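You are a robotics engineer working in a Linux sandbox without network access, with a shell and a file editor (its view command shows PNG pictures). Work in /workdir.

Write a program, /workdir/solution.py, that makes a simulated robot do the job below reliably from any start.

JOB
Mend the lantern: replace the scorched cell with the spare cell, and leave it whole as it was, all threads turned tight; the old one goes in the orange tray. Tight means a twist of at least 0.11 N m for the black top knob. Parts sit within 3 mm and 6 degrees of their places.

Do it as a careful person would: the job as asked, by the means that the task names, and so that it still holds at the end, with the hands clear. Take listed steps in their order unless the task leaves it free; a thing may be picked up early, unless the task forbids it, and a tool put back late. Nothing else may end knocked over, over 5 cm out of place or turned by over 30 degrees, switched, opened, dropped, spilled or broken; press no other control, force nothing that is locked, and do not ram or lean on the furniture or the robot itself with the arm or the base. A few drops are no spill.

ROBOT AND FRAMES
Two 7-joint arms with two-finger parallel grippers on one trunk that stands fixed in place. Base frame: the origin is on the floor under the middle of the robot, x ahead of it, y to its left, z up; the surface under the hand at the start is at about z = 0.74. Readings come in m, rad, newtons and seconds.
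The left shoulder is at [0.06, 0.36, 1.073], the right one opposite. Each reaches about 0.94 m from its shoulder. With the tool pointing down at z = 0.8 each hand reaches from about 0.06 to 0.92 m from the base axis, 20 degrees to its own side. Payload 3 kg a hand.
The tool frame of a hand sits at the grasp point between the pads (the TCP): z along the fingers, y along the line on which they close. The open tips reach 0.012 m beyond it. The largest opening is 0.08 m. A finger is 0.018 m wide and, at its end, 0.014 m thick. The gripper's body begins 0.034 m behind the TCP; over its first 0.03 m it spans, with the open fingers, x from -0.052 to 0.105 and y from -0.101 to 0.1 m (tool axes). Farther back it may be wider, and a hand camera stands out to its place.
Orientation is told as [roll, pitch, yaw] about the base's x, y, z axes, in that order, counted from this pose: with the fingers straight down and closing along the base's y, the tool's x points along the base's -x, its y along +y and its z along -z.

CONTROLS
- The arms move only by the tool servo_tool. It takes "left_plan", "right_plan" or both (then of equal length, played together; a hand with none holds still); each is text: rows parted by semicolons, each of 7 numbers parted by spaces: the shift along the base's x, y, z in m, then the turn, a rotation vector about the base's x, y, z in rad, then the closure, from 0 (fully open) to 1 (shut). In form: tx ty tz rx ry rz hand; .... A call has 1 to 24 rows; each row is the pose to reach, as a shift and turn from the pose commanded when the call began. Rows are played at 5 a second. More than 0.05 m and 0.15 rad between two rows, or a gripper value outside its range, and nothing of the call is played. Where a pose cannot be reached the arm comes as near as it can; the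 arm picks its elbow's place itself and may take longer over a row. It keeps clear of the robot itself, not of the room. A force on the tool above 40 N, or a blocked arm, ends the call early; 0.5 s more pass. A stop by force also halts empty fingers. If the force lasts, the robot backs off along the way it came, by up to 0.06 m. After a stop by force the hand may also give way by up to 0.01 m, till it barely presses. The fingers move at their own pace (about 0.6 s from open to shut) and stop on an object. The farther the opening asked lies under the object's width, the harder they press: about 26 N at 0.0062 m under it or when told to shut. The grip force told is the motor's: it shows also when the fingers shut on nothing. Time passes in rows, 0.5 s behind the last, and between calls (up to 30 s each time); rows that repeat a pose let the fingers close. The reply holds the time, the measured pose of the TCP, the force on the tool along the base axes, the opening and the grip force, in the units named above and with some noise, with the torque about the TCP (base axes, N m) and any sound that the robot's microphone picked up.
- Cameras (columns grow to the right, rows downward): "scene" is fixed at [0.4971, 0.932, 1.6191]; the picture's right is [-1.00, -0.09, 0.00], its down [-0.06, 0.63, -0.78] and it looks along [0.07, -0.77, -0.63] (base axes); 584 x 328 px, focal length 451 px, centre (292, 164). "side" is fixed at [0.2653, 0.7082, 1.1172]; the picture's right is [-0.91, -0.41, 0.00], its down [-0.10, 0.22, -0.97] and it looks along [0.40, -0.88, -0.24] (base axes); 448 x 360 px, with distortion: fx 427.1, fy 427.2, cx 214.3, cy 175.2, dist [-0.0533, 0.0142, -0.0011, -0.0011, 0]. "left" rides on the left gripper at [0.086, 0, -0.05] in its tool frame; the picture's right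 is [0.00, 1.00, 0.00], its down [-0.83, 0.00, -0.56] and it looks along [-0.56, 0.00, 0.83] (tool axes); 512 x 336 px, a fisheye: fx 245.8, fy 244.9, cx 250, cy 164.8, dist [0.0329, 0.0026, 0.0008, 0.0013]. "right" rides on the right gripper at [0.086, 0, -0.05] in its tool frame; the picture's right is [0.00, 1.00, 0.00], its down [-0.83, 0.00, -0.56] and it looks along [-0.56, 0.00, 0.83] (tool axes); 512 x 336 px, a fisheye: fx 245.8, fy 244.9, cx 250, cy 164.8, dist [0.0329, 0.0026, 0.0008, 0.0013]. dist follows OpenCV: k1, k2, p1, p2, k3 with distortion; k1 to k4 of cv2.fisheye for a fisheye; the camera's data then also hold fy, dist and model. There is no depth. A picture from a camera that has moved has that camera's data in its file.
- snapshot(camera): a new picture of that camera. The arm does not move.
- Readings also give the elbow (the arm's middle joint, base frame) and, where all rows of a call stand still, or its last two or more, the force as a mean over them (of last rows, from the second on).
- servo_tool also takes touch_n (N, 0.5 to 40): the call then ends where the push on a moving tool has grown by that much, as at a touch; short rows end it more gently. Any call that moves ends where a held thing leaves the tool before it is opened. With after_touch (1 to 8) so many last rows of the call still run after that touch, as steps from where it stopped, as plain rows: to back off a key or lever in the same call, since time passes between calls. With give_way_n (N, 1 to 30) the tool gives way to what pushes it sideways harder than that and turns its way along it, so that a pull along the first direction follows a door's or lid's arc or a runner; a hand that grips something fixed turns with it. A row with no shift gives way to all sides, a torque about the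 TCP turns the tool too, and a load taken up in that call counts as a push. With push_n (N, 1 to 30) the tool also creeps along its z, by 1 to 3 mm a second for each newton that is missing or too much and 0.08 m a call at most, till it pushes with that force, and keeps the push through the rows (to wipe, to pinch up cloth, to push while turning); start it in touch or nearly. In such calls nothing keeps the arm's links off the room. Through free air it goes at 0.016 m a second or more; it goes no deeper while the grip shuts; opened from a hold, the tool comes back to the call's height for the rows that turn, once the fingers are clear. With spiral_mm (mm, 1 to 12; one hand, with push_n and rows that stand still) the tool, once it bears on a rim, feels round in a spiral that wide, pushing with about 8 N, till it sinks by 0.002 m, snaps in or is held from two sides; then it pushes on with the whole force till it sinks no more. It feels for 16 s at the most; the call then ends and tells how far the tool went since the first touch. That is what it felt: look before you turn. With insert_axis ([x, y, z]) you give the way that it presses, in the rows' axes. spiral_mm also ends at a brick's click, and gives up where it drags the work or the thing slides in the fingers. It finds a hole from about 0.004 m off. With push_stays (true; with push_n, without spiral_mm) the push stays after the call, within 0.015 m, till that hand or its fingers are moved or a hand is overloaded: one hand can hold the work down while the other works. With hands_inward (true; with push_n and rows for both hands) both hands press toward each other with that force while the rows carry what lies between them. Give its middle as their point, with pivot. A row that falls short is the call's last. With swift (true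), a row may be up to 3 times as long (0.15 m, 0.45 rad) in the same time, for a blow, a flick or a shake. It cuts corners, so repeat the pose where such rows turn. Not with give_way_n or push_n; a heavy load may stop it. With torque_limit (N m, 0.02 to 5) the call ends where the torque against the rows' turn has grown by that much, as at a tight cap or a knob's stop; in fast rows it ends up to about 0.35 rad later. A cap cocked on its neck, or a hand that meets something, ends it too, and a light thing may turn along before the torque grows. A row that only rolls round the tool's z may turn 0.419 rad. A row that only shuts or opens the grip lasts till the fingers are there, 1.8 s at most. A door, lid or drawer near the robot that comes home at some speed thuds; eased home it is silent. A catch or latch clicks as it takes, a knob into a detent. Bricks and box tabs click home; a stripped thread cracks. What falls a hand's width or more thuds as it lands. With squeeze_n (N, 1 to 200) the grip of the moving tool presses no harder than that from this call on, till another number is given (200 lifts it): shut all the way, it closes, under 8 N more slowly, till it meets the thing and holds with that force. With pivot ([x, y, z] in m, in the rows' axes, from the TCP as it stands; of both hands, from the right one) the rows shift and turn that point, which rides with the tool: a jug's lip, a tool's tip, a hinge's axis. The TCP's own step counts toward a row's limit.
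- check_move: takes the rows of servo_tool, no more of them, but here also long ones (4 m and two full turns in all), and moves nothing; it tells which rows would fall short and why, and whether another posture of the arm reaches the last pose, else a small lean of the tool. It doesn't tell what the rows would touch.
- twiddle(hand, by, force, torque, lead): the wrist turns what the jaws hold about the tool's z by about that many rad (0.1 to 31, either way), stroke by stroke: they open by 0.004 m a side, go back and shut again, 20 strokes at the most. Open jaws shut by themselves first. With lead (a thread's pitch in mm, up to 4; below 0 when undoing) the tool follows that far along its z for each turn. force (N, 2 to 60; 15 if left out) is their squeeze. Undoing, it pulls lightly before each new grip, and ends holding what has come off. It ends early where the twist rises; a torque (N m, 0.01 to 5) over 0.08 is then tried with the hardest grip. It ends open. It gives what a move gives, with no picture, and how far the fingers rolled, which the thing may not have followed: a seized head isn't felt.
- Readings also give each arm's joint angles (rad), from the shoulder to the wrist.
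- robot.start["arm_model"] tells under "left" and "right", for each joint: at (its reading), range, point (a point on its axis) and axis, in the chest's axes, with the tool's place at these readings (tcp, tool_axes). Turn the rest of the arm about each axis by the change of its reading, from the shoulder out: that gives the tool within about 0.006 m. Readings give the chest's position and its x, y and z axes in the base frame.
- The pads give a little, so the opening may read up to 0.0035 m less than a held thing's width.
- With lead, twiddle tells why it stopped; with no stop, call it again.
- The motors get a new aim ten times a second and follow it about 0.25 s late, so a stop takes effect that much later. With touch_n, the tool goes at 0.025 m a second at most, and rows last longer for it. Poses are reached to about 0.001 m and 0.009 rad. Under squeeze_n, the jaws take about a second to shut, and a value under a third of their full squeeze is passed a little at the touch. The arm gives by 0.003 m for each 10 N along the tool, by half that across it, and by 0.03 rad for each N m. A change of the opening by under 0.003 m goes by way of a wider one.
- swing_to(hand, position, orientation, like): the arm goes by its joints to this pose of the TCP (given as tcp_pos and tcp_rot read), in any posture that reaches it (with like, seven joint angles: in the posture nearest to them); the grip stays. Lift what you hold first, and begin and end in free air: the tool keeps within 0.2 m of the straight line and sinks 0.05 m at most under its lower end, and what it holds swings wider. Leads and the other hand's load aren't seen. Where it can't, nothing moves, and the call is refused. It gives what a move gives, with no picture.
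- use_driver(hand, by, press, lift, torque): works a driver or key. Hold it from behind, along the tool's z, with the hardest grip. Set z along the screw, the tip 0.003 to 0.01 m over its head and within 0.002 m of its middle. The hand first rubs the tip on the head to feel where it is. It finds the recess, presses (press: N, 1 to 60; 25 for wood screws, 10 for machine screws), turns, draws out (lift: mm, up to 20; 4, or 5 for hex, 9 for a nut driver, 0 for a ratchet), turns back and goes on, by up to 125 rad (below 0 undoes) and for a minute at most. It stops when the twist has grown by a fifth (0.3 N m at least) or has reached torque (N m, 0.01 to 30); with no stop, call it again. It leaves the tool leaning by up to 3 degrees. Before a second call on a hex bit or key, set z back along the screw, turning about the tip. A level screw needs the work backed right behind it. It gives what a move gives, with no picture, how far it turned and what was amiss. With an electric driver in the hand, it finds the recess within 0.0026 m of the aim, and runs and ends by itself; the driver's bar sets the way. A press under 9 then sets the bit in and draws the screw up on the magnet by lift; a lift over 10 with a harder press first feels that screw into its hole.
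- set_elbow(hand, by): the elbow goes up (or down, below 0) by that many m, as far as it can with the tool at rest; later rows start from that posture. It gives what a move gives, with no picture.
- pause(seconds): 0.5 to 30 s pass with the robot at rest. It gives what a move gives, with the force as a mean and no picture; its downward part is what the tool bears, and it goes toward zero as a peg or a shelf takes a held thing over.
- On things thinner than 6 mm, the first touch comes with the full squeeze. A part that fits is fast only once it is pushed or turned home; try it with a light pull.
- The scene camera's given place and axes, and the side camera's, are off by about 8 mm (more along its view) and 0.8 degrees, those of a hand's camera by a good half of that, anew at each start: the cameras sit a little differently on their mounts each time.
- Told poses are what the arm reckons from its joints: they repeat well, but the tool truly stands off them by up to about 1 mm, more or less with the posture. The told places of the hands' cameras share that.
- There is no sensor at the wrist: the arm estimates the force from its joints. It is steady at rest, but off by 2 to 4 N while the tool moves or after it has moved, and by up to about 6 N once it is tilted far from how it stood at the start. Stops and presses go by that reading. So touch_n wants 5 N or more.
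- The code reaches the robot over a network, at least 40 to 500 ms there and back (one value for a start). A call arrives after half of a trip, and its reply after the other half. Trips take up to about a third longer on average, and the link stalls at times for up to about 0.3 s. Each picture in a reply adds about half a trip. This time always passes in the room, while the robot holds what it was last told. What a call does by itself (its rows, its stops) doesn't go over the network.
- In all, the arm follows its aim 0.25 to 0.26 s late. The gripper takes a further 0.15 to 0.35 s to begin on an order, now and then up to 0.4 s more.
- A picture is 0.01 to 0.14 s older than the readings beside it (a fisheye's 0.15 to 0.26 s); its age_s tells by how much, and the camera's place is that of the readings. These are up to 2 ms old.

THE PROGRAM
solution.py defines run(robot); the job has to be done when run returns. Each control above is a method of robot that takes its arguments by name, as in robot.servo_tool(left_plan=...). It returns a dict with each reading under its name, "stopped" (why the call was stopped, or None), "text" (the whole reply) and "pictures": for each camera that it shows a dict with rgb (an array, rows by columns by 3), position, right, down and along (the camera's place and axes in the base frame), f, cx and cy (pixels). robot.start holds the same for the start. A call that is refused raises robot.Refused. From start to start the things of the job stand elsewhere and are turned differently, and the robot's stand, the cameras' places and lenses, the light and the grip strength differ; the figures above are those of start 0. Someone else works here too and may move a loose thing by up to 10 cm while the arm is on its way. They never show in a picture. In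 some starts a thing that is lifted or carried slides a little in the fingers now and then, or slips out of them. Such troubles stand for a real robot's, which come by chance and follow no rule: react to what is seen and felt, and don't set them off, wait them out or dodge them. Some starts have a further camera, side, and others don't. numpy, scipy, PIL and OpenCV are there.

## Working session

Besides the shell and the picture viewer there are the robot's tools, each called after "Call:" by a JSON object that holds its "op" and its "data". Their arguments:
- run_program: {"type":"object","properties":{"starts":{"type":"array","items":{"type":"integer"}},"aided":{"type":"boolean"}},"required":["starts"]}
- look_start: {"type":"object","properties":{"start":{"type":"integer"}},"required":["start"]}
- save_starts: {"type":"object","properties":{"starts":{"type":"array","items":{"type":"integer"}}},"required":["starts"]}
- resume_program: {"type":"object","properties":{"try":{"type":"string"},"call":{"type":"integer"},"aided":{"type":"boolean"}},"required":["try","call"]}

Start 0 reads:
t: 0.0
left_tcp_pos: [0.6022, 0.2368, 1.0948]
left_tcp_rot: [0.0, 0.0, 0.0]
left_wrist_force: [0.0, 0.0, 0.0]
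left_ft_torque: [0.0, 0.0, 0.0]
left_width: 0.0799
left_finger_force: 0.1
left_joint angles: [0.143, 0.007, 0.08, 1.997, -0.002, 1.136, 0.225]
left_elbow: [0.143, 0.3411, 1.3881]
right_tcp_pos: [0.5396, -0.3434, 1.0806]
right_tcp_rot: [0.0, 0.0, 0.0]
right_wrist_force: [0.0, 0.0, 0.0]
right_ft_torque: [0.0, 0.0, 0.0]
right_width: 0.0799
right_finger_force: 0.1
right_joint angles: [0.051, -0.208, -0.014, 2.279, -0.003, 1.072, 0.038]
right_elbow: [0.075, -0.36, 1.3988]
chest position: [0.0001, 0.0001, 1.073]
chest axes: [[1.0, 0.0, 0.0], [0.0, 1.0, 0.0], [0.0, 0.0, 1.0]]
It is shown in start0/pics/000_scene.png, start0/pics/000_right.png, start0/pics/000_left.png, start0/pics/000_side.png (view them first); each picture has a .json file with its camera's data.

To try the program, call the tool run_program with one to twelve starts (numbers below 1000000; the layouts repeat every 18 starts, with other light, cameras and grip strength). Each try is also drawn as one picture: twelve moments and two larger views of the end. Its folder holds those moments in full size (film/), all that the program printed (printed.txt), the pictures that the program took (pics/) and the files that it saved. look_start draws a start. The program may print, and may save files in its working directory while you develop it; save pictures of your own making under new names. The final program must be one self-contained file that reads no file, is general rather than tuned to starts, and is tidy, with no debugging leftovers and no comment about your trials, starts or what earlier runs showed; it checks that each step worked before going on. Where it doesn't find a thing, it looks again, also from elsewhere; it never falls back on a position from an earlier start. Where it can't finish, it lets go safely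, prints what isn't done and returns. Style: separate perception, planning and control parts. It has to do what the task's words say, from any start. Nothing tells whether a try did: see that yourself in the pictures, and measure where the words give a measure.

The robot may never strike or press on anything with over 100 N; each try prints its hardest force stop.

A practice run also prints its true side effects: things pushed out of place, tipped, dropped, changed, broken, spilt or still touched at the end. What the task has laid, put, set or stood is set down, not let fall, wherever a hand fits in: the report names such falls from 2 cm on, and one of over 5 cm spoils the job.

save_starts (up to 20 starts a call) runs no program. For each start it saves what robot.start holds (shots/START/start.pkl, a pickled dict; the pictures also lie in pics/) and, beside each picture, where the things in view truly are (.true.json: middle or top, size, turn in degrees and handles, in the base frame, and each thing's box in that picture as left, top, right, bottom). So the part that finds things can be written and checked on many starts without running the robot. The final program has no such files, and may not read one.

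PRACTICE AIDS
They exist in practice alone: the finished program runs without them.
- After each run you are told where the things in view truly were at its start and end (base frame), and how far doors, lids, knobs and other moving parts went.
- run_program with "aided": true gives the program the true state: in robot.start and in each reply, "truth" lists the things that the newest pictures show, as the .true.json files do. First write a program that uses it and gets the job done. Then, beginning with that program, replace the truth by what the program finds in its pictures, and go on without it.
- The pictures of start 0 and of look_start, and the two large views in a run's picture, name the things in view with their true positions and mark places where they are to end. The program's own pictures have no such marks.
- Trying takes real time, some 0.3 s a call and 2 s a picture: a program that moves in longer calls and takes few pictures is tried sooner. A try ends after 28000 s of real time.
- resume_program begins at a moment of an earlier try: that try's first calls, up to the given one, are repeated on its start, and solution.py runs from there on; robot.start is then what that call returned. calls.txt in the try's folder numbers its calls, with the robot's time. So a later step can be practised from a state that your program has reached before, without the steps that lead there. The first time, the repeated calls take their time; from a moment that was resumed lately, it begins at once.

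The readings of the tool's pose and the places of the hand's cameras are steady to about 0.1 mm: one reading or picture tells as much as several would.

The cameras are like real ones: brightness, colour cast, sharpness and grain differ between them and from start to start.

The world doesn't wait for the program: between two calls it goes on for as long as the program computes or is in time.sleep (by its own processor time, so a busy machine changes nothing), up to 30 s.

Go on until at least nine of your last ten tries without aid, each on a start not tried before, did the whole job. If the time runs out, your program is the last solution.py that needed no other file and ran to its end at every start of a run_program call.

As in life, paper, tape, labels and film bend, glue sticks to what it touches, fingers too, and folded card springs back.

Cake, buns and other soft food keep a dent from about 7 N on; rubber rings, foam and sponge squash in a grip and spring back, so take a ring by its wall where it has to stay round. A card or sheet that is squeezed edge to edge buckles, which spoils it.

```bash
cd /workdir; ls -laR . | head -50; cat start0/pics/*.json; nproc; free -g
```

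```text
.:
total 16
drwxr-xr-x  4 agent agent 4096 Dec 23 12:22 .
drwxr-xr-x 22 root  root  4096 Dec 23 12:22 ..
drwxr-xr-x  2 agent agent 4096 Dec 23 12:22 pics
drwxr-xr-x  3 agent agent 4096 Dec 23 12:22 start0

./pics:
total 8
drwxr-xr-x 2 agent agent 4096 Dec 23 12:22 .
drwxr-xr-x 4 agent agent 4096 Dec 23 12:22 ..

./start0:
total 12
drwxr-xr-x 3 agent agent 4096 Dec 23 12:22 .
drwxr-xr-x 4 agent agent 4096 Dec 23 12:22 ..
drwxr-xr-x 2 agent agent 4096 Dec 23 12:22 pics

./start0/pics:
total 948
drwxr-xr-x 2 agent agent   4096 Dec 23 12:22 .
drwxr-xr-x 3 agent agent   4096 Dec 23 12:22 ..
-rw-r--r-- 1 agent agent    265 Jan  1  1970 000_left.json
-rw-r--r-- 1 agent agent 265929 Jan  1  1970 000_left.png
-rw-r--r-- 1 agent agent    271 Jan  1  1970 000_right.json
-rw-r--r-- 1 agent agent 212440 Jan  1  1970 000_right.png
-rw-r--r-- 1 agent agent    198 Jan  1  1970 000_scene.json
-rw-r--r-- 1 agent agent 276950 Jan  1  1970 000_scene.png
-rw-r--r-- 1 agent agent    278 Jan  1  1970 000_side.json
-rw-r--r-- 1 agent agent 187057 Jan  1  1970 000_side.png
{"position": [0.5155, 0.2365, 1.1455], "right": [-0.0013, 1.0, -0.0], "down": [0.8271, 0.001, 0.562], "along": [0.562, 0.0008, -0.8271], "f": 245.8, "cx": 250.0, "cy": 164.8, "fy": 244.9, "dist": [0.0329, 0.0026, 0.0008, 0.0013], "model": "fisheye", "age_s": 0.172}{"position": [0.453, -0.3434, 1.1304], "right": [0.0002, 1.0, -0.0005], "down": [0.8271, 0.0001, 0.5621], "along": [0.5621, -0.0005, -0.8271], "f": 245.8, "cx": 250.0, "cy": 164.8, "fy": 244.9, "dist": [0.0329, 0.0026, 0.0008, 0.0013], "model": "fisheye", "age_s": 0.245}{"position": [0.4971, 0.932, 1.6191], "right": [-0.9956, -0.0936, 0.0], "down": [-0.0591, 0.6289, -0.7752], "along": [0.0726, -0.7718, -0.6317], "f": 450.6, "cx": 292.0, "cy": 164.0, "age_s":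 0.035}{"position": [0.2653, 0.7082, 1.1172], "right": [-0.9103, -0.414, 0.0], "down": [-0.0982, 0.2158, -0.9715], "along": [0.4022, -0.8843, -0.2371], "f": 427.1, "cx": 214.3, "cy": 175.2, "fy": 427.2, "dist": [-0.0533, 0.0142, -0.0011, -0.0011, 0], "model": "radial", "age_s": 0.039}2
               total        used        free      shared  buff/cache   available
Mem:               3           0           3           0           0           3
Swap:              0           0           0
```

View /workdir/start0/pics/000_scene.png

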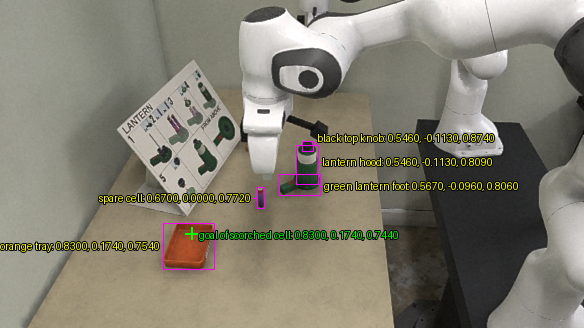

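View /workdir/start0/pics/000_right.png

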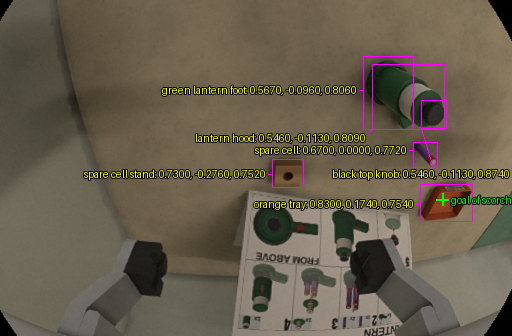

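View /workdir/start0/pics/000_left.png

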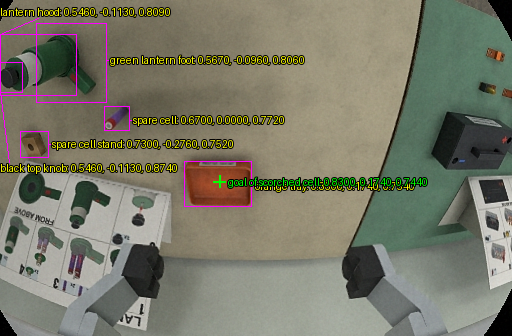

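View /workdir/start0/pics/000_side.png

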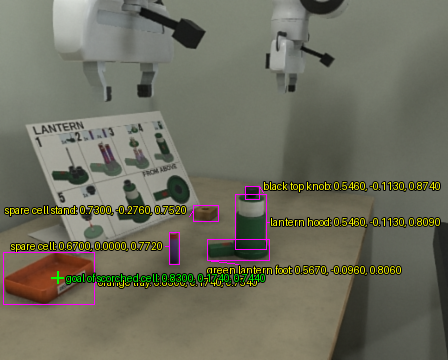

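Call:
{"op": "save_starts", "data": {"starts": [0,1,2,3,4,5,6,7,8,9,10,11,12,13,14,15,16,17]}}

```text
shots/0: start.pkl, pics/000_scene.true.json, pics/000_right.true.json, pics/000_left.true.json, pics/000_side.true.json
shots/1: start.pkl, pics/000_scene.true.json, pics/000_right.true.json, pics/000_left.true.json, pics/000_side.true.json
shots/2: start.pkl, pics/000_scene.true.json, pics/000_right.true.json, pics/000_left.true.json, pics/000_side.true.json
shots/3: start.pkl, pics/000_scene.true.json, pics/000_right.true.json, pics/000_left.true.json, pics/000_side.true.json
shots/4: start.pkl, pics/000_scene.true.json, pics/000_right.true.json, pics/000_left.true.json, pics/000_side.true.json
shots/5: start.pkl, pics/000_scene.true.json, pics/000_right.true.json, pics/000_left.true.json, pics/000_side.true.json
shots/6: start.pkl, pics/000_scene.true.json, pics/000_right.true.json, pics/000_left.true.json, pics/000_side.true.json
shots/7: start.pkl, pics/000_scene.true.json, pics/000_right.true.json, pics/000_left.true.json, pics/000_side.true.json
shots/8: start.pkl, pics/000_scene.true.json, pics/000_right.true.json, pics/000_left.true.json, pics/000_side.true.json
shots/9: start.pkl, pics/000_scene.true.json, pics/000_right.true.json, pics/000_left.true.json, pics/000_side.true.json
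shots/10: start.pkl, pics/000_scene.true.json, pics/000_right.true.json, pics/000_left.true.json, pics/000_side.true.json
shots/11: start.pkl, pics/000_scene.true.json, pics/000_right.true.json, pics/000_left.true.json, pics/000_side.true.json
shots/12: start.pkl, pics/000_scene.true.json, pics/000_right.true.json, pics/000_left.true.json, pics/000_side.true.json
shots/13: start.pkl, pics/000_scene.true.json, pics/000_right.true.json, pics/000_left.true.json, pics/000_side.true.json
shots/14: start.pkl, pics/000_scene.true.json, pics/000_right.true.json, pics/000_left.true.json, pics/000_side.true.json
shots/15: start.pkl, pics/000_scene.true.json, pics/000_right.true.json, pics/000_left.true.json, pics/000_side.true.json
shots/16: start.pkl, pics/000_scene.true.json, pics/000_right.true.json, pics/000_left.true.json, pics/000_side.true.json
shots/17: start.pkl, pics/000_scene.true.json, pics/000_right.true.json, pics/000_left.true.json, pics/000_side.true.json
```

```bash
cd /workdir; ls shots/*/pics; cat shots/0/pics/*.true.json; python3 -c "
import pickle
d=pickle.load(open('shots/0/start.pkl','rb'))
for k,v in d.items():
    if k=='pictures':
        for c,p in v.items(): print(c,{a:(b if a!='rgb' else b.shape) for a,b in p.items()})
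    else: print(k,repr(v))
"; python3 -c "import cv2,scipy,numpy,sys; print(cv2.__version__,scipy.__version__,numpy.__version__,sys.version)"; pip list 2>/dev/null
```

```text
shots/0/pics:
000_left.json
000_left.png
000_left.true.json
000_right.json
000_right.png
000_right.true.json
000_scene.json
000_scene.png
000_scene.true.json
000_side.json
000_side.png
000_side.true.json

shots/1/pics:
000_left.json
000_left.png
000_left.true.json
000_right.json
000_right.png
000_right.true.json
000_scene.json
000_scene.png
000_scene.true.json
000_side.json
000_side.png
000_side.true.json

shots/10/pics:
000_left.json
000_left.png
000_left.true.json
000_right.json
000_right.png
000_right.true.json
000_scene.json
000_scene.png
000_scene.true.json
000_side.json
000_side.png
000_side.true.json

shots/11/pics:
000_left.json
000_left.png
000_left.true.json
000_right.json
000_right.png
000_right.true.json
000_scene.json
000_scene.png
000_scene.true.json
000_side.json
000_side.png
000_side.true.json

shots/12/pics:
000_left.json
000_left.png
000_left.true.json
000_right.json
000_right.png
000_right.true.json
000_scene.json
000_scene.png
000_scene.true.json
000_side.json
000_side.png
000_side.true.json

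shots/13/pics:
000_left.json
000_left.png
000_left.true.json
000_right.json
000_right.png
000_right.true.json
000_scene.json
000_scene.png
000_scene.true.json
000_side.json
000_side.png
000_side.true.json

shots/14/pics:
000_left.json
000_left.png
000_left.true.json
000_right.json
000_right.png
000_right.true.json
000_scene.json
000_scene.png
000_scene.true.json
000_side.json
000_side.png
000_side.true.json

shots/15/pics:
000_left.json
000_left.png
000_left.true.json
000_right.json
000_right.png
000_right.true.json
000_scene.json
000_scene.png
000_scene.true.json
000_side.json
000_side.png
000_side.true.json

shots/16/pics:
000_left.json
000_left.png
000_left.true.json
000_right.json
000_right.png
000_right.true.json
000_scene.json
000_scene.png
000_scene.true.json
000_side.json
000_side.png
000_side.true.json

shots/17/pics:
000_left.json
000_left.png
000_left.true.json
000_right.json
000_right.png
000_right.true.json
000_scene.json
000_scene.png
000_scene.true.json
000_side.json
000_side.png
000_side.true.json

shots/2/pics:
000_left.json
000_left.png
000_left.true.json
000_right.json
000_right.png
000_right.true.json
000_scene.json
000_scene.png
000_scene.true.json
000_side.json
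000_side.png
000_side.true.json

shots/3/pics:
000_left.json
000_left.png
000_left.true.json
000_right.json
000_right.png
000_right.true.json
000_scene.json
000_scene.png
000_scene.true.json
000_side.json
000_side.png
000_side.true.json

shots/4/pics:
000_left.json
000_left.png
000_left.true.json
000_right.json
000_right.png
000_right.true.json
000_scene.json
000_scene.png
000_scene.true.json
000_side.json
000_side.png
000_side.true.json

shots/5/pics:
000_left.json
000_left.png
000_left.true.json
000_right.json
000_right.png
000_right.true.json
000_scene.json
000_scene.png
000_scene.true.json
000_side.json
000_side.png
000_side.true.json

shots/6/pics:
000_left.json
000_left.png
000_left.true.json
000_right.json
000_right.png
000_right.true.json
000_scene.json
000_scene.png
000_scene.true.json
000_side.json
000_side.png
000_side.true.json

shots/7/pics:
000_left.json
000_left.png
000_left.true.json
000_right.json
000_right.png
000_right.true.json
000_scene.json
000_scene.png
000_scene.true.json
000_side.json
000_side.png
000_side.true.json

shots/8/pics:
000_left.json
000_left.png
000_left.true.json
000_right.json
000_right.png
000_right.true.json
000_scene.json
000_scene.png
000_scene.true.json
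000_side.json
000_side.png
000_side.true.json

shots/9/pics:
000_left.json
000_left.png
000_left.true.json
000_right.json
000_right.png
000_right.true.json
000_scene.json
000_scene.png
000_scene.true.json
000_side.json
000_side.png
000_side.true.json
{"time_s": 0.0, "things": [{"name": "green lantern foot", "centre": [0.567, -0.096, 0.806], "size": [0.132, 0.08, 0.132], "yaw": -142.0, "tilt": 0, "foot_top_z": [0.74, 0.871], "box": [36, 23, 106, 102]}, {"name": "spare cell", "centre": [0.67, 0.0, 0.772], "size": [0.018, 0.018, 0.065], "yaw": -13.0, "tilt": 0, "foot_top_z": [0.74, 0.805], "box": [104, 106, 129, 130]}, {"name": "lantern hood", "centre": [0.546, -0.113, 0.809], "size": [0.064, 0.064, 0.11], "yaw": -142.0, "tilt": 0, "foot_top_z": [0.754, 0.864], "box": [0, 34, 76, 95]}, {"name": "black top knob", "centre": [0.546, -0.113, 0.874], "size": [0.029, 0.029, 0.02], "yaw": -142.0, "tilt": 0, "foot_top_z": [0.864, 0.884], "box": [-3, 62, 22, 92]}, {"name": "scrap", "top": [0.83, 0.174, 0.744], "size": [0.124, 0.094], "yaw": -90.0}, {"name": "spare cell stand", "centre": [0.73, -0.276, 0.752], "size": [0.05, 0.05, 0.024], "yaw": -90.0, "tilt": 0, "foot_top_z": [0.74, 0.764], "box": [20, 131, 48, 157]}, {"name": "orange tray", "centre": [0.83, 0.174, 0.754], "size": [0.13, 0.1, 0.028], "yaw": -90.0, "tilt": 0, "foot_top_z": [0.74, 0.768], "box": [184, 161, 251, 206]}]}{"time_s": 0.0, "things": [{"name": "green lantern foot", "centre": [0.567, -0.096, 0.806], "size": [0.132, 0.08, 0.132], "yaw": -142.0, "tilt": 0, "foot_top_z": [0.74, 0.871], "box": [363, 56, 413, 129]}, {"name": "spare cell", "centre": [0.67, 0.0, 0.772], "size": [0.018, 0.018, 0.065], "yaw": -13.0, "tilt": 0, "foot_top_z": [0.74, 0.805], "box": [413, 142, 437, 167]}, {"name": "lantern hood", "centre":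 [0.546, -0.113, 0.809], "size": [0.064, 0.064, 0.11], "yaw": -142.0, "tilt": 0, "foot_top_z": [0.754, 0.864], "box": [372, 64, 444, 129]}, {"name": "black top knob", "centre": [0.546, -0.113, 0.874], "size": [0.029, 0.029, 0.02], "yaw": -142.0, "tilt": 0, "foot_top_z": [0.864, 0.884], "box": [421, 100, 446, 128]}, {"name": "scrap", "top": [0.83, 0.174, 0.744], "size": [0.124, 0.094], "yaw": -90.0}, {"name": "spare cell stand", "centre": [0.73, -0.276, 0.752], "size": [0.05, 0.05, 0.024], "yaw": -90.0, "tilt": 0, "foot_top_z": [0.74, 0.764], "box": [272, 159, 303, 187]}, {"name": "orange tray", "centre": [0.83, 0.174, 0.754], "size": [0.13, 0.1, 0.028], "yaw": -90.0, "tilt": 0, "foot_top_z": [0.74, 0.768], "box": [420, 184, 472, 221]}]}{"time_s": 0.0, "things": [{"name": "green lantern foot", "centre": [0.567, -0.096, 0.806], "size": [0.132, 0.08, 0.132], "yaw": -142.0, "tilt": 0, "foot_top_z": [0.74, 0.871], "box": [279, 174, 320, 195]}, {"name": "spare cell", "centre": [0.67, 0.0, 0.772], "size": [0.018, 0.018, 0.065], "yaw": -13.0, "tilt": 0, "foot_top_z": [0.74, 0.805], "box": [257, 187, 264, 208]}, {"name": "lantern hood", "centre": [0.546, -0.113, 0.809], "size": [0.064, 0.064, 0.11], "yaw": -142.0, "tilt": 0, "foot_top_z": [0.754, 0.864], "box": [296, 145, 318, 184]}, {"name": "black top knob", "centre": [0.546, -0.113, 0.874], "size": [0.029, 0.029, 0.02], "yaw": -142.0, "tilt": 0, "foot_top_z": [0.864, 0.884], "box": [302, 141, 313, 151]}, {"name": "scrap", "top": [0.83, 0.174, 0.744], "size": [0.124, 0.094], "yaw": -90.0}, {"name": "spare cell stand", "centre": [0.73, -0.276, 0.752], "size": [0.05, 0.05, 0.024], "yaw": -90.0, "tilt": 0, "foot_top_z": [0.74, 0.764]}, {"name": "orange tray", "centre": [0.83, 0.174, 0.754], "size": [0.13, 0.1, 0.028], "yaw": -90.0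, "tilt": 0, "foot_top_z": [0.74, 0.768], "box": [163, 223, 214, 269]}]}{"time_s": 0.0, "things": [{"name": "green lantern foot", "centre": [0.567, -0.096, 0.806], "size": [0.132, 0.08, 0.132], "yaw": -142.0, "tilt": 0, "foot_top_z": [0.74, 0.871], "box": [207, 239, 269, 260]}, {"name": "spare cell", "centre": [0.67, 0.0, 0.772], "size": [0.018, 0.018, 0.065], "yaw": -13.0, "tilt": 0, "foot_top_z": [0.74, 0.805], "box": [169, 232, 179, 264]}, {"name": "lantern hood", "centre": [0.546, -0.113, 0.809], "size": [0.064, 0.064, 0.11], "yaw": -142.0, "tilt": 0, "foot_top_z": [0.754, 0.864], "box": [235, 194, 266, 249]}, {"name": "black top knob", "centre": [0.546, -0.113, 0.874], "size": [0.029, 0.029, 0.02], "yaw": -142.0, "tilt": 0, "foot_top_z": [0.864, 0.884], "box": [245, 186, 259, 199]}, {"name": "scrap", "top": [0.83, 0.174, 0.744], "size": [0.124, 0.094], "yaw": -90.0}, {"name": "spare cell stand", "centre": [0.73, -0.276, 0.752], "size": [0.05, 0.05, 0.024], "yaw": -90.0, "tilt": 0, "foot_top_z": [0.74, 0.764], "box": [193, 205, 218, 221]}, {"name": "orange tray", "centre": [0.83, 0.174, 0.754], "size": [0.13, 0.1, 0.028], "yaw": -90.0, "tilt": 0, "foot_top_z": [0.74, 0.768], "box": [3, 252, 94, 304]}]}stopped None
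text 't: 0.0\nleft_tcp_pos: [0.6022, 0.2368, 1.0948]\nleft_tcp_rot: [0.0, 0.0, 0.0]\nleft_wrist_force: [0.0, 0.0, 0.0]\nleft_ft_torque: [0.0, 0.0, 0.0]\nleft_width: 0.0799\nleft_finger_force: 0.1\nleft_joint angles: [0.143, 0.007, 0.08, 1.997, -0.002, 1.136, 0.225]\nleft_elbow: [0.143, 0.3411, 1.3881]\nright_tcp_pos: [0.5396, -0.3434, 1.0806]\nright_tcp_rot: [0.0, 0.0, 0.0]\nright_wrist_force: [0.0, 0.0, 0.0]\nright_ft_torque: [0.0, 0.0, 0.0]\nright_width: 0.0799\nright_finger_force: 0.1\nright_joint angles: [0.051, -0.208, -0.014, 2.279, -0.003, 1.072, 0.038]\nright_elbow: [0.075, -0.36, 1.3988]\nchest position: [0.0001, 0.0001, 1.073]\nchest axes: [[1.0, 0.0, 0.0], [0.0, 1.0, 0.0], [0.0, 0.0, 1.0]]'
t 0.0
left_tcp_pos [0.6022, 0.2368, 1.0948]
left_tcp_rot [0.0, 0.0, 0.0]
left_wrist_force [0.0, 0.0, 0.0]
left_ft_torque [0.0, 0.0, 0.0]
left_width 0.0799
left_finger_force 0.1
left_joint angles [0.143, 0.007, 0.08, 1.997, -0.002, 1.136, 0.225]
left_elbow [0.143, 0.3411, 1.3881]
right_tcp_pos [0.5396, -0.3434, 1.0806]
right_tcp_rot [0.0, 0.0, 0.0]
right_wrist_force [0.0, 0.0, 0.0]
right_ft_torque [0.0, 0.0, 0.0]
right_width 0.0799
right_finger_force 0.1
right_joint angles [0.051, -0.208, -0.014, 2.279, -0.003, 1.072, 0.038]
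right_elbow [0.075, -0.36, 1.3988]
chest position [0.0001, 0.0001, 1.073]
chest axes [[1.0, 0.0, 0.0], [0.0, 1.0, 0.0], [0.0, 0.0, 1.0]]
scene {'position': array([0.4971, 0.932 , 1.6191]), 'right': array([-0.9956, -0.0936,  0.    ]), 'down': array([-0.0591,  0.6289, -0.7752]), 'along': array([ 0.0726, -0.7718, -0.6317]), 'f': 450.6, 'cx': 292.0, 'cy': 164.0, 'age_s': 0.035, 'rgb': (328, 584, 3)}
right {'position': array([ 0.453 , -0.3434,  1.1304]), 'right': array([ 2.e-04,  1.e+00, -5.e-04]), 'down': array([8.271e-01, 1.000e-04, 5.621e-01]), 'along': array([ 5.621e-01, -5.000e-04, -8.271e-01]), 'f': 245.8, 'cx': 250.0, 'cy': 164.8, 'fy': 244.9, 'dist': array([0.0329, 0.0026, 0.0008, 0.0013]), 'model': 'fisheye', 'age_s': 0.245, 'rgb': (336, 512, 3)}
left {'position': array([0.5155, 0.2365, 1.1455]), 'right': array([-0.0013,  1.    , -0.    ]), 'down': array([0.8271, 0.001 , 0.562 ]), 'along': array([ 5.620e-01,  8.000e-04, -8.271e-01]), 'f': 245.8, 'cx': 250.0, 'cy': 164.8, 'fy': 244.9, 'dist': array([0.0329, 0.0026, 0.0008, 0.0013]), 'model': 'fisheye', 'age_s': 0.172, 'rgb': (336, 512, 3)}
side {'position': array([0.2653, 0.7082, 1.1172]), 'right': array([-0.9103, -0.414 ,  0.    ]), 'down': array([-0.0982,  0.2158, -0.9715]), 'along': array([ 0.4022, -0.8843, -0.2371]), 'f': 427.1, 'cx': 214.3, 'cy': 175.2, 'fy': 427.2, 'dist': array([-0.0533,  0.0142, -0.0011, -0.0011,  0.    ]), 'model': 'radial', 'age_s': 0.039, 'rgb': (360, 448, 3)}
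arm_model {'left': {'at': [0.14329, 0.00733, 0.08046, 1.99753, -0.00105, 1.13691, 0.2248], 'range': [[-2.86234, 2.86234], [-1.72788, 1.72788], [-2.86234, 2.86234], [0.10472, 3.03687], [-2.86234, 2.86234], [-0.57596, 3.12414], [-3.64774, 2.07694]], 'point': [[0.06, 0.36, 0.0], [0.06, 0.36, 0.0], [0.0623, 0.3597, 0.316], [0.1427, 0.3414, 0.3154], [0.5163, 0.2563, 0.2288], [0.5163, 0.2563, 0.2288], [0.6021, 0.2368, 0.1218]], 'axis': [[0.0, 0.0, -1.0], [0.1428, 0.9897, 0.0], [-0.0073, 0.001, -1.0], [0.2219, 0.9751, -0.0006], [-0.8846, 0.2016, 0.4205], [0.2224, 0.975, 0.0004], [0.0, -0.0004, 1.0]], 'slides': [False, False, False, False, False, False, False], 'tcp': [0.6021, 0.2368, 0.0218], 'tool_axes': [[-1.0, -0.0006, 0.0], [-0.0006, 1.0, 0.0004], [0.0, 0.0004, -1.0]]}, 'right': {'at': [0.04992, -0.20804, -0.01466, 2.2787, -0.00349, 1.07093, 0.0377], 'range': [[-2.86234, 2.86234], [-1.72788, 1.72788], [-2.86234, 2.86234], [0.10472, 3.03687], [-2.86234, 2.86234], [-0.57596, 3.12414], [-3.64774, 2.07694]], 'point': [[0.06, -0.36, 0.0], [0.06, -0.36, 0.0], [-0.0052, -0.3633, 0.3092], [0.0755, -0.3604, 0.3262], [0.4518, -0.3467, 0.2146], [0.4518, -0.3467, 0.2146], [0.5397, -0.3434, 0.1076]], 'axis': [[0.0, 0.0, 1.0], [-0.05, 0.9988, 0.0], [-0.2063, -0.0103, 0.9784], [-0.0355, 0.9994, 0.003], [0.8771, 0.0327, -0.4793], [-0.0372, 0.9993, 0.0], [0.0, 0.0, -1.0]], 'slides': [False, False, False, False, False, False, False], 'tcp': [0.5397, -0.3434, 0.0076], 'tool_axes': [[-1.0, 0.0005, 0.0], [0.0005, 1.0, 0.0], [0.0, 0.0, -1.0]]}}
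4.12.0 1.16.1 2.3.5 3.13.15 (main, Aug  5 2026, 12:25:43) [GCC 15.3.0]
```

```bash
cd /workdir; mkdir -p v; cat > ls_truth.py <<'E'
import json,glob,pickle,sys
for s in range(18):
    th={}
    for f in glob.glob(f'shots/{s}/pics/*.true.json'):
        for t in json.load(open(f))['things']: th[t['name']]=t
    d=pickle.load(open(f'shots/{s}/start.pkl','rb'))
    print('---',s,d['left_tcp_pos'],d['right_tcp_pos'],d['chest position'],list(d['pictures']))
    for n,t in th.items(): print('   ',n,t.get('centre',t.get('top')),t['size'],t['yaw'],t.get('foot_top_z'))
E
python3 ls_truth.py
python3 -c "
import cv2,numpy as np
for cam in ['scene','side','left','right']:
    ims=[cv2.imread(f'shots/{s}/pics/000_{cam}.png') for s in range(18)]
    h,w=ims[0].shape[:2]
    ims=[cv2.resize(i,(w,h)) for i in ims]
    for k in range(2):
        cv2.imwrite(f'v/{cam}{k}.png',np.vstack([np.hstack(ims[k*9+r*3:k*9+r*3+3]) for r in range(3)]))
"
```

```text
--- 0 [0.6022, 0.2368, 1.0948] [0.5396, -0.3434, 1.0806] [0.0001, 0.0001, 1.073] ['scene', 'right', 'left', 'side']
    green lantern foot [0.567, -0.096, 0.806] [0.132, 0.08, 0.132] -142.0 [0.74, 0.871]
    spare cell [0.67, 0.0, 0.772] [0.018, 0.018, 0.065] -13.0 [0.74, 0.805]
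    lantern hood [0.546, -0.113, 0.809] [0.064, 0.064, 0.11] -142.0 [0.754, 0.864]
    black top knob [0.546, -0.113, 0.874] [0.029, 0.029, 0.02] -142.0 [0.864, 0.884]
    scrap [0.83, 0.174, 0.744] [0.124, 0.094] -90.0 None
    spare cell stand [0.73, -0.276, 0.752] [0.05, 0.05, 0.024] -90.0 [0.74, 0.764]
    orange tray [0.83, 0.174, 0.754] [0.13, 0.1, 0.028] -90.0 [0.74, 0.768]
--- 1 [0.6277, 0.1549, 1.0994] [0.4918, -0.2524, 1.1098] [-0.0001, -0.0001, 1.073] ['scene', 'right', 'left', 'side']
    green lantern foot [0.796, -0.133, 0.806] [0.132, 0.08, 0.132] -75.0 [0.74, 0.871]
    spare cell [0.577, -0.268, 0.772] [0.018, 0.018, 0.065] 146.0 [0.74, 0.805]
    lantern hood [0.803, -0.159, 0.809] [0.064, 0.064, 0.11] -75.0 [0.754, 0.864]
    black top knob [0.803, -0.159, 0.874] [0.029, 0.029, 0.02] -75.0 [0.864, 0.884]
    scrap [0.822, 0.036, 0.744] [0.124, 0.094] -12.0 None
    orange tray [0.822, 0.036, 0.754] [0.13, 0.1, 0.028] -12.0 [0.74, 0.768]
--- 2 [0.6565, 0.1365, 1.065] [0.5945, -0.3602, 1.0638] [0.0002, 0.0001, 1.0732] ['scene', 'right', 'left', 'side']
    green lantern foot [0.72, -0.119, 0.806] [0.132, 0.08, 0.132] -125.0 [0.74, 0.871]
    spare cell [0.794, -0.264, 0.772] [0.018, 0.018, 0.065] -63.0 [0.74, 0.805]
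    lantern hood [0.706, -0.14, 0.809] [0.064, 0.064, 0.11] -125.0 [0.754, 0.864]
    black top knob [0.706, -0.14, 0.874] [0.029, 0.029, 0.02] -125.0 [0.864, 0.884]
    scrap [0.83, 0.174, 0.744] [0.124, 0.094] -90.0 None
    orange tray [0.83, 0.174, 0.754] [0.13, 0.1, 0.028] -90.0 [0.74, 0.768]
    spare cell stand [0.798, -0.304, 0.752] [0.05, 0.05, 0.024] -108.0 [0.74, 0.764]
--- 3 [0.5297, 0.1507, 1.0917] [0.496, -0.3569, 1.0632] [0.0, 0.0, 1.073] ['scene', 'right', 'left', 'side']
    green lantern foot [0.726, -0.144, 0.806] [0.132, 0.08, 0.132] -146.0 [0.74, 0.871]
    spare cell [0.833, -0.19, 0.772] [0.018, 0.018, 0.065] -65.0 [0.74, 0.805]
    lantern hood [0.704, -0.159, 0.809] [0.064, 0.064, 0.11] -146.0 [0.754, 0.864]
    black top knob [0.704, -0.159, 0.874] [0.029, 0.029, 0.02] -146.0 [0.864, 0.884]
    scrap [0.88, 0.024, 0.744] [0.124, 0.094] -90.0 None
    spare cell stand [0.78, -0.426, 0.752] [0.05, 0.05, 0.024] -90.0 [0.74, 0.764]
--- 4 [0.5704, 0.1414, 1.0437] [0.472, -0.264, 1.0812] [-0.0, -0.0, 1.0731] ['scene', 'right', 'left', 'side']
    green lantern foot [0.693, -0.132, 0.806] [0.132, 0.08, 0.132] -113.0 [0.74, 0.871]
    spare cell [0.805, -0.141, 0.772] [0.018, 0.018, 0.065] 96.0 [0.74, 0.805]
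    lantern hood [0.683, -0.156, 0.809] [0.064, 0.064, 0.11] -113.0 [0.754, 0.864]
    black top knob [0.683, -0.156, 0.874] [0.029, 0.029, 0.02] -113.0 [0.864, 0.884]
    scrap [0.83, 0.174, 0.744] [0.124, 0.094] -90.0 None
    orange tray [0.83, 0.174, 0.754] [0.13, 0.1, 0.028] -90.0 [0.74, 0.768]
    spare cell stand [0.73, -0.276, 0.752] [0.05, 0.05, 0.024] -90.0 [0.74, 0.764]
--- 5 [0.631, 0.1333, 1.0947] [0.6289, -0.3006, 1.1463] [-0.0001, 0.0002, 1.073] ['scene', 'right', 'left', 'side']
    green lantern foot [0.724, -0.094, 0.806] [0.132, 0.08, 0.132] -141.0 [0.74, 0.871]
    spare cell [0.748, -0.474, 0.772] [0.018, 0.018, 0.065] 117.0 [0.74, 0.805]
    lantern hood [0.704, -0.11, 0.809] [0.064, 0.064, 0.11] -141.0 [0.754, 0.864]
    black top knob [0.704, -0.11, 0.874] [0.029, 0.029, 0.02] -141.0 [0.864, 0.884]
    scrap [0.83, 0.074, 0.744] [0.124, 0.094] -90.0 None
    orange tray [0.83, 0.074, 0.754] [0.13, 0.1, 0.028] -90.0 [0.74, 0.768]
    spare cell stand [0.73, -0.376, 0.752] [0.05, 0.05, 0.024] -90.0 [0.74, 0.764]
    lantern leaflet [0.938, -0.276, 0.873] [0.42, 0.193, 0.265] -95.0 [0.74, 1.005]
--- 6 [0.5241, 0.203, 1.1005] [0.5075, -0.2751, 1.1232] [-0.0002, -0.0001, 1.073] ['scene', 'right', 'left', 'side']
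    green lantern foot [0.699, -0.035, 0.806] [0.132, 0.08, 0.132] -169.0 [0.74, 0.871]
    spare cell [0.659, -0.384, 0.772] [0.018, 0.018, 0.065] 90.0 [0.74, 0.805]
    lantern hood [0.673, -0.04, 0.809] [0.064, 0.064, 0.11] -169.0 [0.754, 0.864]
    black top knob [0.673, -0.04, 0.874] [0.029, 0.029, 0.02] -169.0 [0.864, 0.884]
    scrap [0.83, 0.124, 0.744] [0.124, 0.094] -90.0 None
    spare cell stand [0.73, -0.326, 0.752] [0.05, 0.05, 0.024] -90.0 [0.74, 0.764]
--- 7 [0.6366, 0.1897, 1.0698] [0.4987, -0.2438, 1.0821] [0.0001, -0.0, 1.0732] ['scene', 'right', 'left', 'side']
    green lantern foot [0.761, -0.098, 0.806] [0.132, 0.08, 0.132] -104.0 [0.74, 0.871]
    spare cell [0.757, -0.262, 0.772] [0.018, 0.018, 0.065] 178.0 [0.74, 0.805]
    lantern hood [0.755, -0.123, 0.809] [0.064, 0.064, 0.11] -104.0 [0.754, 0.864]
    black top knob [0.755, -0.123, 0.874] [0.029, 0.029, 0.02] -104.0 [0.864, 0.884]
    scrap [0.83, 0.074, 0.744] [0.124, 0.094] -90.0 None
    orange tray [0.83, 0.074, 0.754] [0.13, 0.1, 0.028] -90.0 [0.74, 0.768]
    spare cell stand [0.73, -0.376, 0.752] [0.05, 0.05, 0.024] -90.0 [0.74, 0.764]
--- 8 [0.4084, 0.0428, 1.0924] [0.4941, -0.392, 1.1205] [0.0, 0.0001, 1.0732] ['scene', 'right', 'left', 'side']
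    green lantern foot [0.764, -0.18, 0.806] [0.132, 0.08, 0.132] -76.0 [0.74, 0.871]
    spare cell [0.758, -0.308, 0.772] [0.018, 0.018, 0.065] -165.0 [0.74, 0.805]
    lantern hood [0.77, -0.205, 0.809] [0.064, 0.064, 0.11] -76.0 [0.754, 0.864]
    black top knob [0.77, -0.205, 0.874] [0.029, 0.029, 0.02] -76.0 [0.864, 0.884]
    scrap [0.83, 0.024, 0.744] [0.124, 0.094] -90.0 None
--- 9 [0.6468, 0.1353, 1.0867] [0.4716, -0.2452, 1.1336] [0.0001, -0.0001, 1.0731] ['scene', 'right', 'left', 'side']
    green lantern foot [0.792, -0.139, 0.806] [0.132, 0.08, 0.132] -59.0 [0.74, 0.871]
    spare cell [0.823, -0.388, 0.772] [0.018, 0.018, 0.065] 135.0 [0.74, 0.805]
    lantern hood [0.805, -0.161, 0.809] [0.064, 0.064, 0.11] -59.0 [0.754, 0.864]
    black top knob [0.805, -0.161, 0.874] [0.029, 0.029, 0.02] -59.0 [0.864, 0.884]
    scrap [0.83, 0.074, 0.744] [0.124, 0.094] -90.0 None
    orange tray [0.83, 0.074, 0.754] [0.13, 0.1, 0.028] -90.0 [0.74, 0.768]
--- 10 [0.4068, 0.054, 1.0929] [0.4627, -0.3555, 1.1195] [-0.0001, 0.0, 1.0729] ['scene', 'right', 'left', 'side']
    green lantern foot [0.675, -0.201, 0.806] [0.132, 0.08, 0.132] -101.0 [0.74, 0.871]
    spare cell [0.762, -0.278, 0.772] [0.018, 0.018, 0.065] -125.0 [0.74, 0.805]
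    lantern hood [0.669, -0.226, 0.809] [0.064, 0.064, 0.11] -101.0 [0.754, 0.864]
    black top knob [0.669, -0.226, 0.874] [0.029, 0.029, 0.02] -101.0 [0.864, 0.884]
    scrap [0.83, -0.026, 0.744] [0.124, 0.094] -90.0 None
--- 11 [0.5974, 0.2124, 1.0854] [0.5445, -0.2591, 1.1288] [-0.0, -0.0001, 1.0731] ['scene', 'right', 'left', 'side']
    green lantern foot [0.668, -0.003, 0.806] [0.132, 0.08, 0.132] -93.0 [0.74, 0.871]
    spare cell [0.718, -0.109, 0.772] [0.018, 0.018, 0.065] -9.0 [0.74, 0.805]
    lantern hood [0.667, -0.029, 0.809] [0.064, 0.064, 0.11] -93.0 [0.754, 0.864]
    black top knob [0.667, -0.029, 0.874] [0.029, 0.029, 0.02] -93.0 [0.864, 0.884]
    scrap [0.83, 0.174, 0.744] [0.124, 0.094] -90.0 None
    orange tray [0.83, 0.174, 0.754] [0.13, 0.1, 0.028] -90.0 [0.74, 0.768]
    spare cell stand [0.73, -0.276, 0.752] [0.05, 0.05, 0.024] -90.0 [0.74, 0.764]
--- 12 [0.4077, 0.0478, 1.1047] [0.5672, -0.3492, 1.089] [0.0, -0.0001, 1.073] ['scene', 'right', 'left', 'side']
    green lantern foot [0.636, -0.143, 0.806] [0.132, 0.08, 0.132] -68.0 [0.74, 0.871]
    spare cell [0.781, -0.258, 0.772] [0.018, 0.018, 0.065] -94.0 [0.74, 0.805]
    lantern hood [0.646, -0.167, 0.809] [0.064, 0.064, 0.11] -68.0 [0.754, 0.864]
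    black top knob [0.646, -0.167, 0.874] [0.029, 0.029, 0.02] -68.0 [0.864, 0.884]
    scrap [0.865, -0.095, 0.744] [0.124, 0.094] 179.0 None
    spare cell stand [0.78, -0.376, 0.752] [0.05, 0.05, 0.024] -90.0 [0.74, 0.764]
--- 13 [0.4648, 0.2356, 1.0412] [0.6449, -0.2228, 1.041] [0.0002, 0.0, 1.073] ['scene', 'right', 'left', 'side']
    green lantern foot [0.736, -0.012, 0.806] [0.132, 0.08, 0.132] -56.0 [0.74, 0.871]
    spare cell [0.759, -0.19, 0.772] [0.018, 0.018, 0.065] 156.0 [0.74, 0.805]
    lantern hood [0.751, -0.033, 0.809] [0.064, 0.064, 0.11] -56.0 [0.754, 0.864]
    black top knob [0.751, -0.033, 0.874] [0.029, 0.029, 0.02] -56.0 [0.864, 0.884]
    scrap [0.83, 0.174, 0.744] [0.124, 0.094] -90.0 None
    spare cell stand [0.73, -0.276, 0.752] [0.05, 0.05, 0.024] -90.0 [0.74, 0.764]
    lantern leaflet [0.982, -0.129, 0.873] [0.42, 0.193, 0.265] -82.0 [0.74, 1.005]
--- 14 [0.6723, 0.1447, 1.0997] [0.4335, -0.2932, 1.0495] [0.0001, -0.0001, 1.073] ['scene', 'right', 'left', 'side']
    green lantern foot [0.658, -0.155, 0.806] [0.132, 0.08, 0.132] -27.0 [0.74, 0.871]
    spare cell [0.554, -0.297, 0.772] [0.018, 0.018, 0.065] -169.0 [0.74, 0.805]
    lantern hood [0.681, -0.166, 0.809] [0.064, 0.064, 0.11] -27.0 [0.754, 0.864]
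    black top knob [0.681, -0.166, 0.874] [0.029, 0.029, 0.02] -27.0 [0.864, 0.884]
    scrap [0.83, 0.074, 0.744] [0.124, 0.094] -90.0 None
    orange tray [0.83, 0.074, 0.754] [0.13, 0.1, 0.028] -90.0 [0.74, 0.768]
    spare cell stand [0.73, -0.376, 0.752] [0.05, 0.05, 0.024] -90.0 [0.74, 0.764]
--- 15 [0.5233, 0.0279, 1.1152] [0.4594, -0.4924, 1.0395] [-0.0, 0.0, 1.0729] ['scene', 'right', 'left', 'side']
    green lantern foot [0.618, -0.232, 0.806] [0.132, 0.08, 0.132] -86.0 [0.74, 0.871]
    spare cell [0.651, -0.385, 0.772] [0.018, 0.018, 0.065] 28.0 [0.74, 0.805]
    lantern hood [0.62, -0.258, 0.809] [0.064, 0.064, 0.11] -86.0 [0.754, 0.864]
    black top knob [0.62, -0.258, 0.874] [0.029, 0.029, 0.02] -86.0 [0.864, 0.884]
    scrap [0.813, -0.246, 0.744] [0.124, 0.094] -83.0 None
    spare cell stand [0.73, -0.426, 0.752] [0.05, 0.05, 0.024] -90.0 [0.74, 0.764]
--- 16 [0.6302, -0.0128, 1.0637] [0.4402, -0.4649, 1.0491] [0.0002, -0.0001, 1.073] ['scene', 'right', 'left', 'side']
    green lantern foot [0.66, -0.302, 0.806] [0.132, 0.08, 0.132] -61.0 [0.74, 0.871]
    spare cell [0.696, -0.148, 0.772] [0.018, 0.018, 0.065] 129.0 [0.74, 0.805]
    lantern hood [0.672, -0.324, 0.809] [0.064, 0.064, 0.11] -61.0 [0.754, 0.864]
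    black top knob [0.672, -0.324, 0.874] [0.029, 0.029, 0.02] -61.0 [0.864, 0.884]
    scrap [0.83, -0.026, 0.744] [0.124, 0.094] -90.0 None
    orange tray [0.83, -0.026, 0.754] [0.13, 0.1, 0.028] -90.0 [0.74, 0.768]
    spare cell stand [0.73, -0.476, 0.752] [0.05, 0.05, 0.024] -90.0 [0.74, 0.764]
--- 17 [0.5524, 0.1475, 1.1412] [0.4314, -0.3355, 1.0684] [-0.0001, -0.0001, 1.0728] ['scene', 'right', 'left', 'side']
    green lantern foot [0.706, -0.174, 0.806] [0.132, 0.08, 0.132] -69.0 [0.74, 0.871]
    spare cell [0.779, -0.284, 0.772] [0.018, 0.018, 0.065] 62.0 [0.74, 0.805]
    lantern hood [0.715, -0.199, 0.809] [0.064, 0.064, 0.11] -69.0 [0.754, 0.864]
    black top knob [0.715, -0.199, 0.874] [0.029, 0.029, 0.02] -69.0 [0.864, 0.884]
    scrap [0.83, 0.074, 0.744] [0.124, 0.094] -90.0 None
    spare cell stand [0.73, -0.376, 0.752] [0.05, 0.05, 0.024] -90.0 [0.74, 0.764]
```

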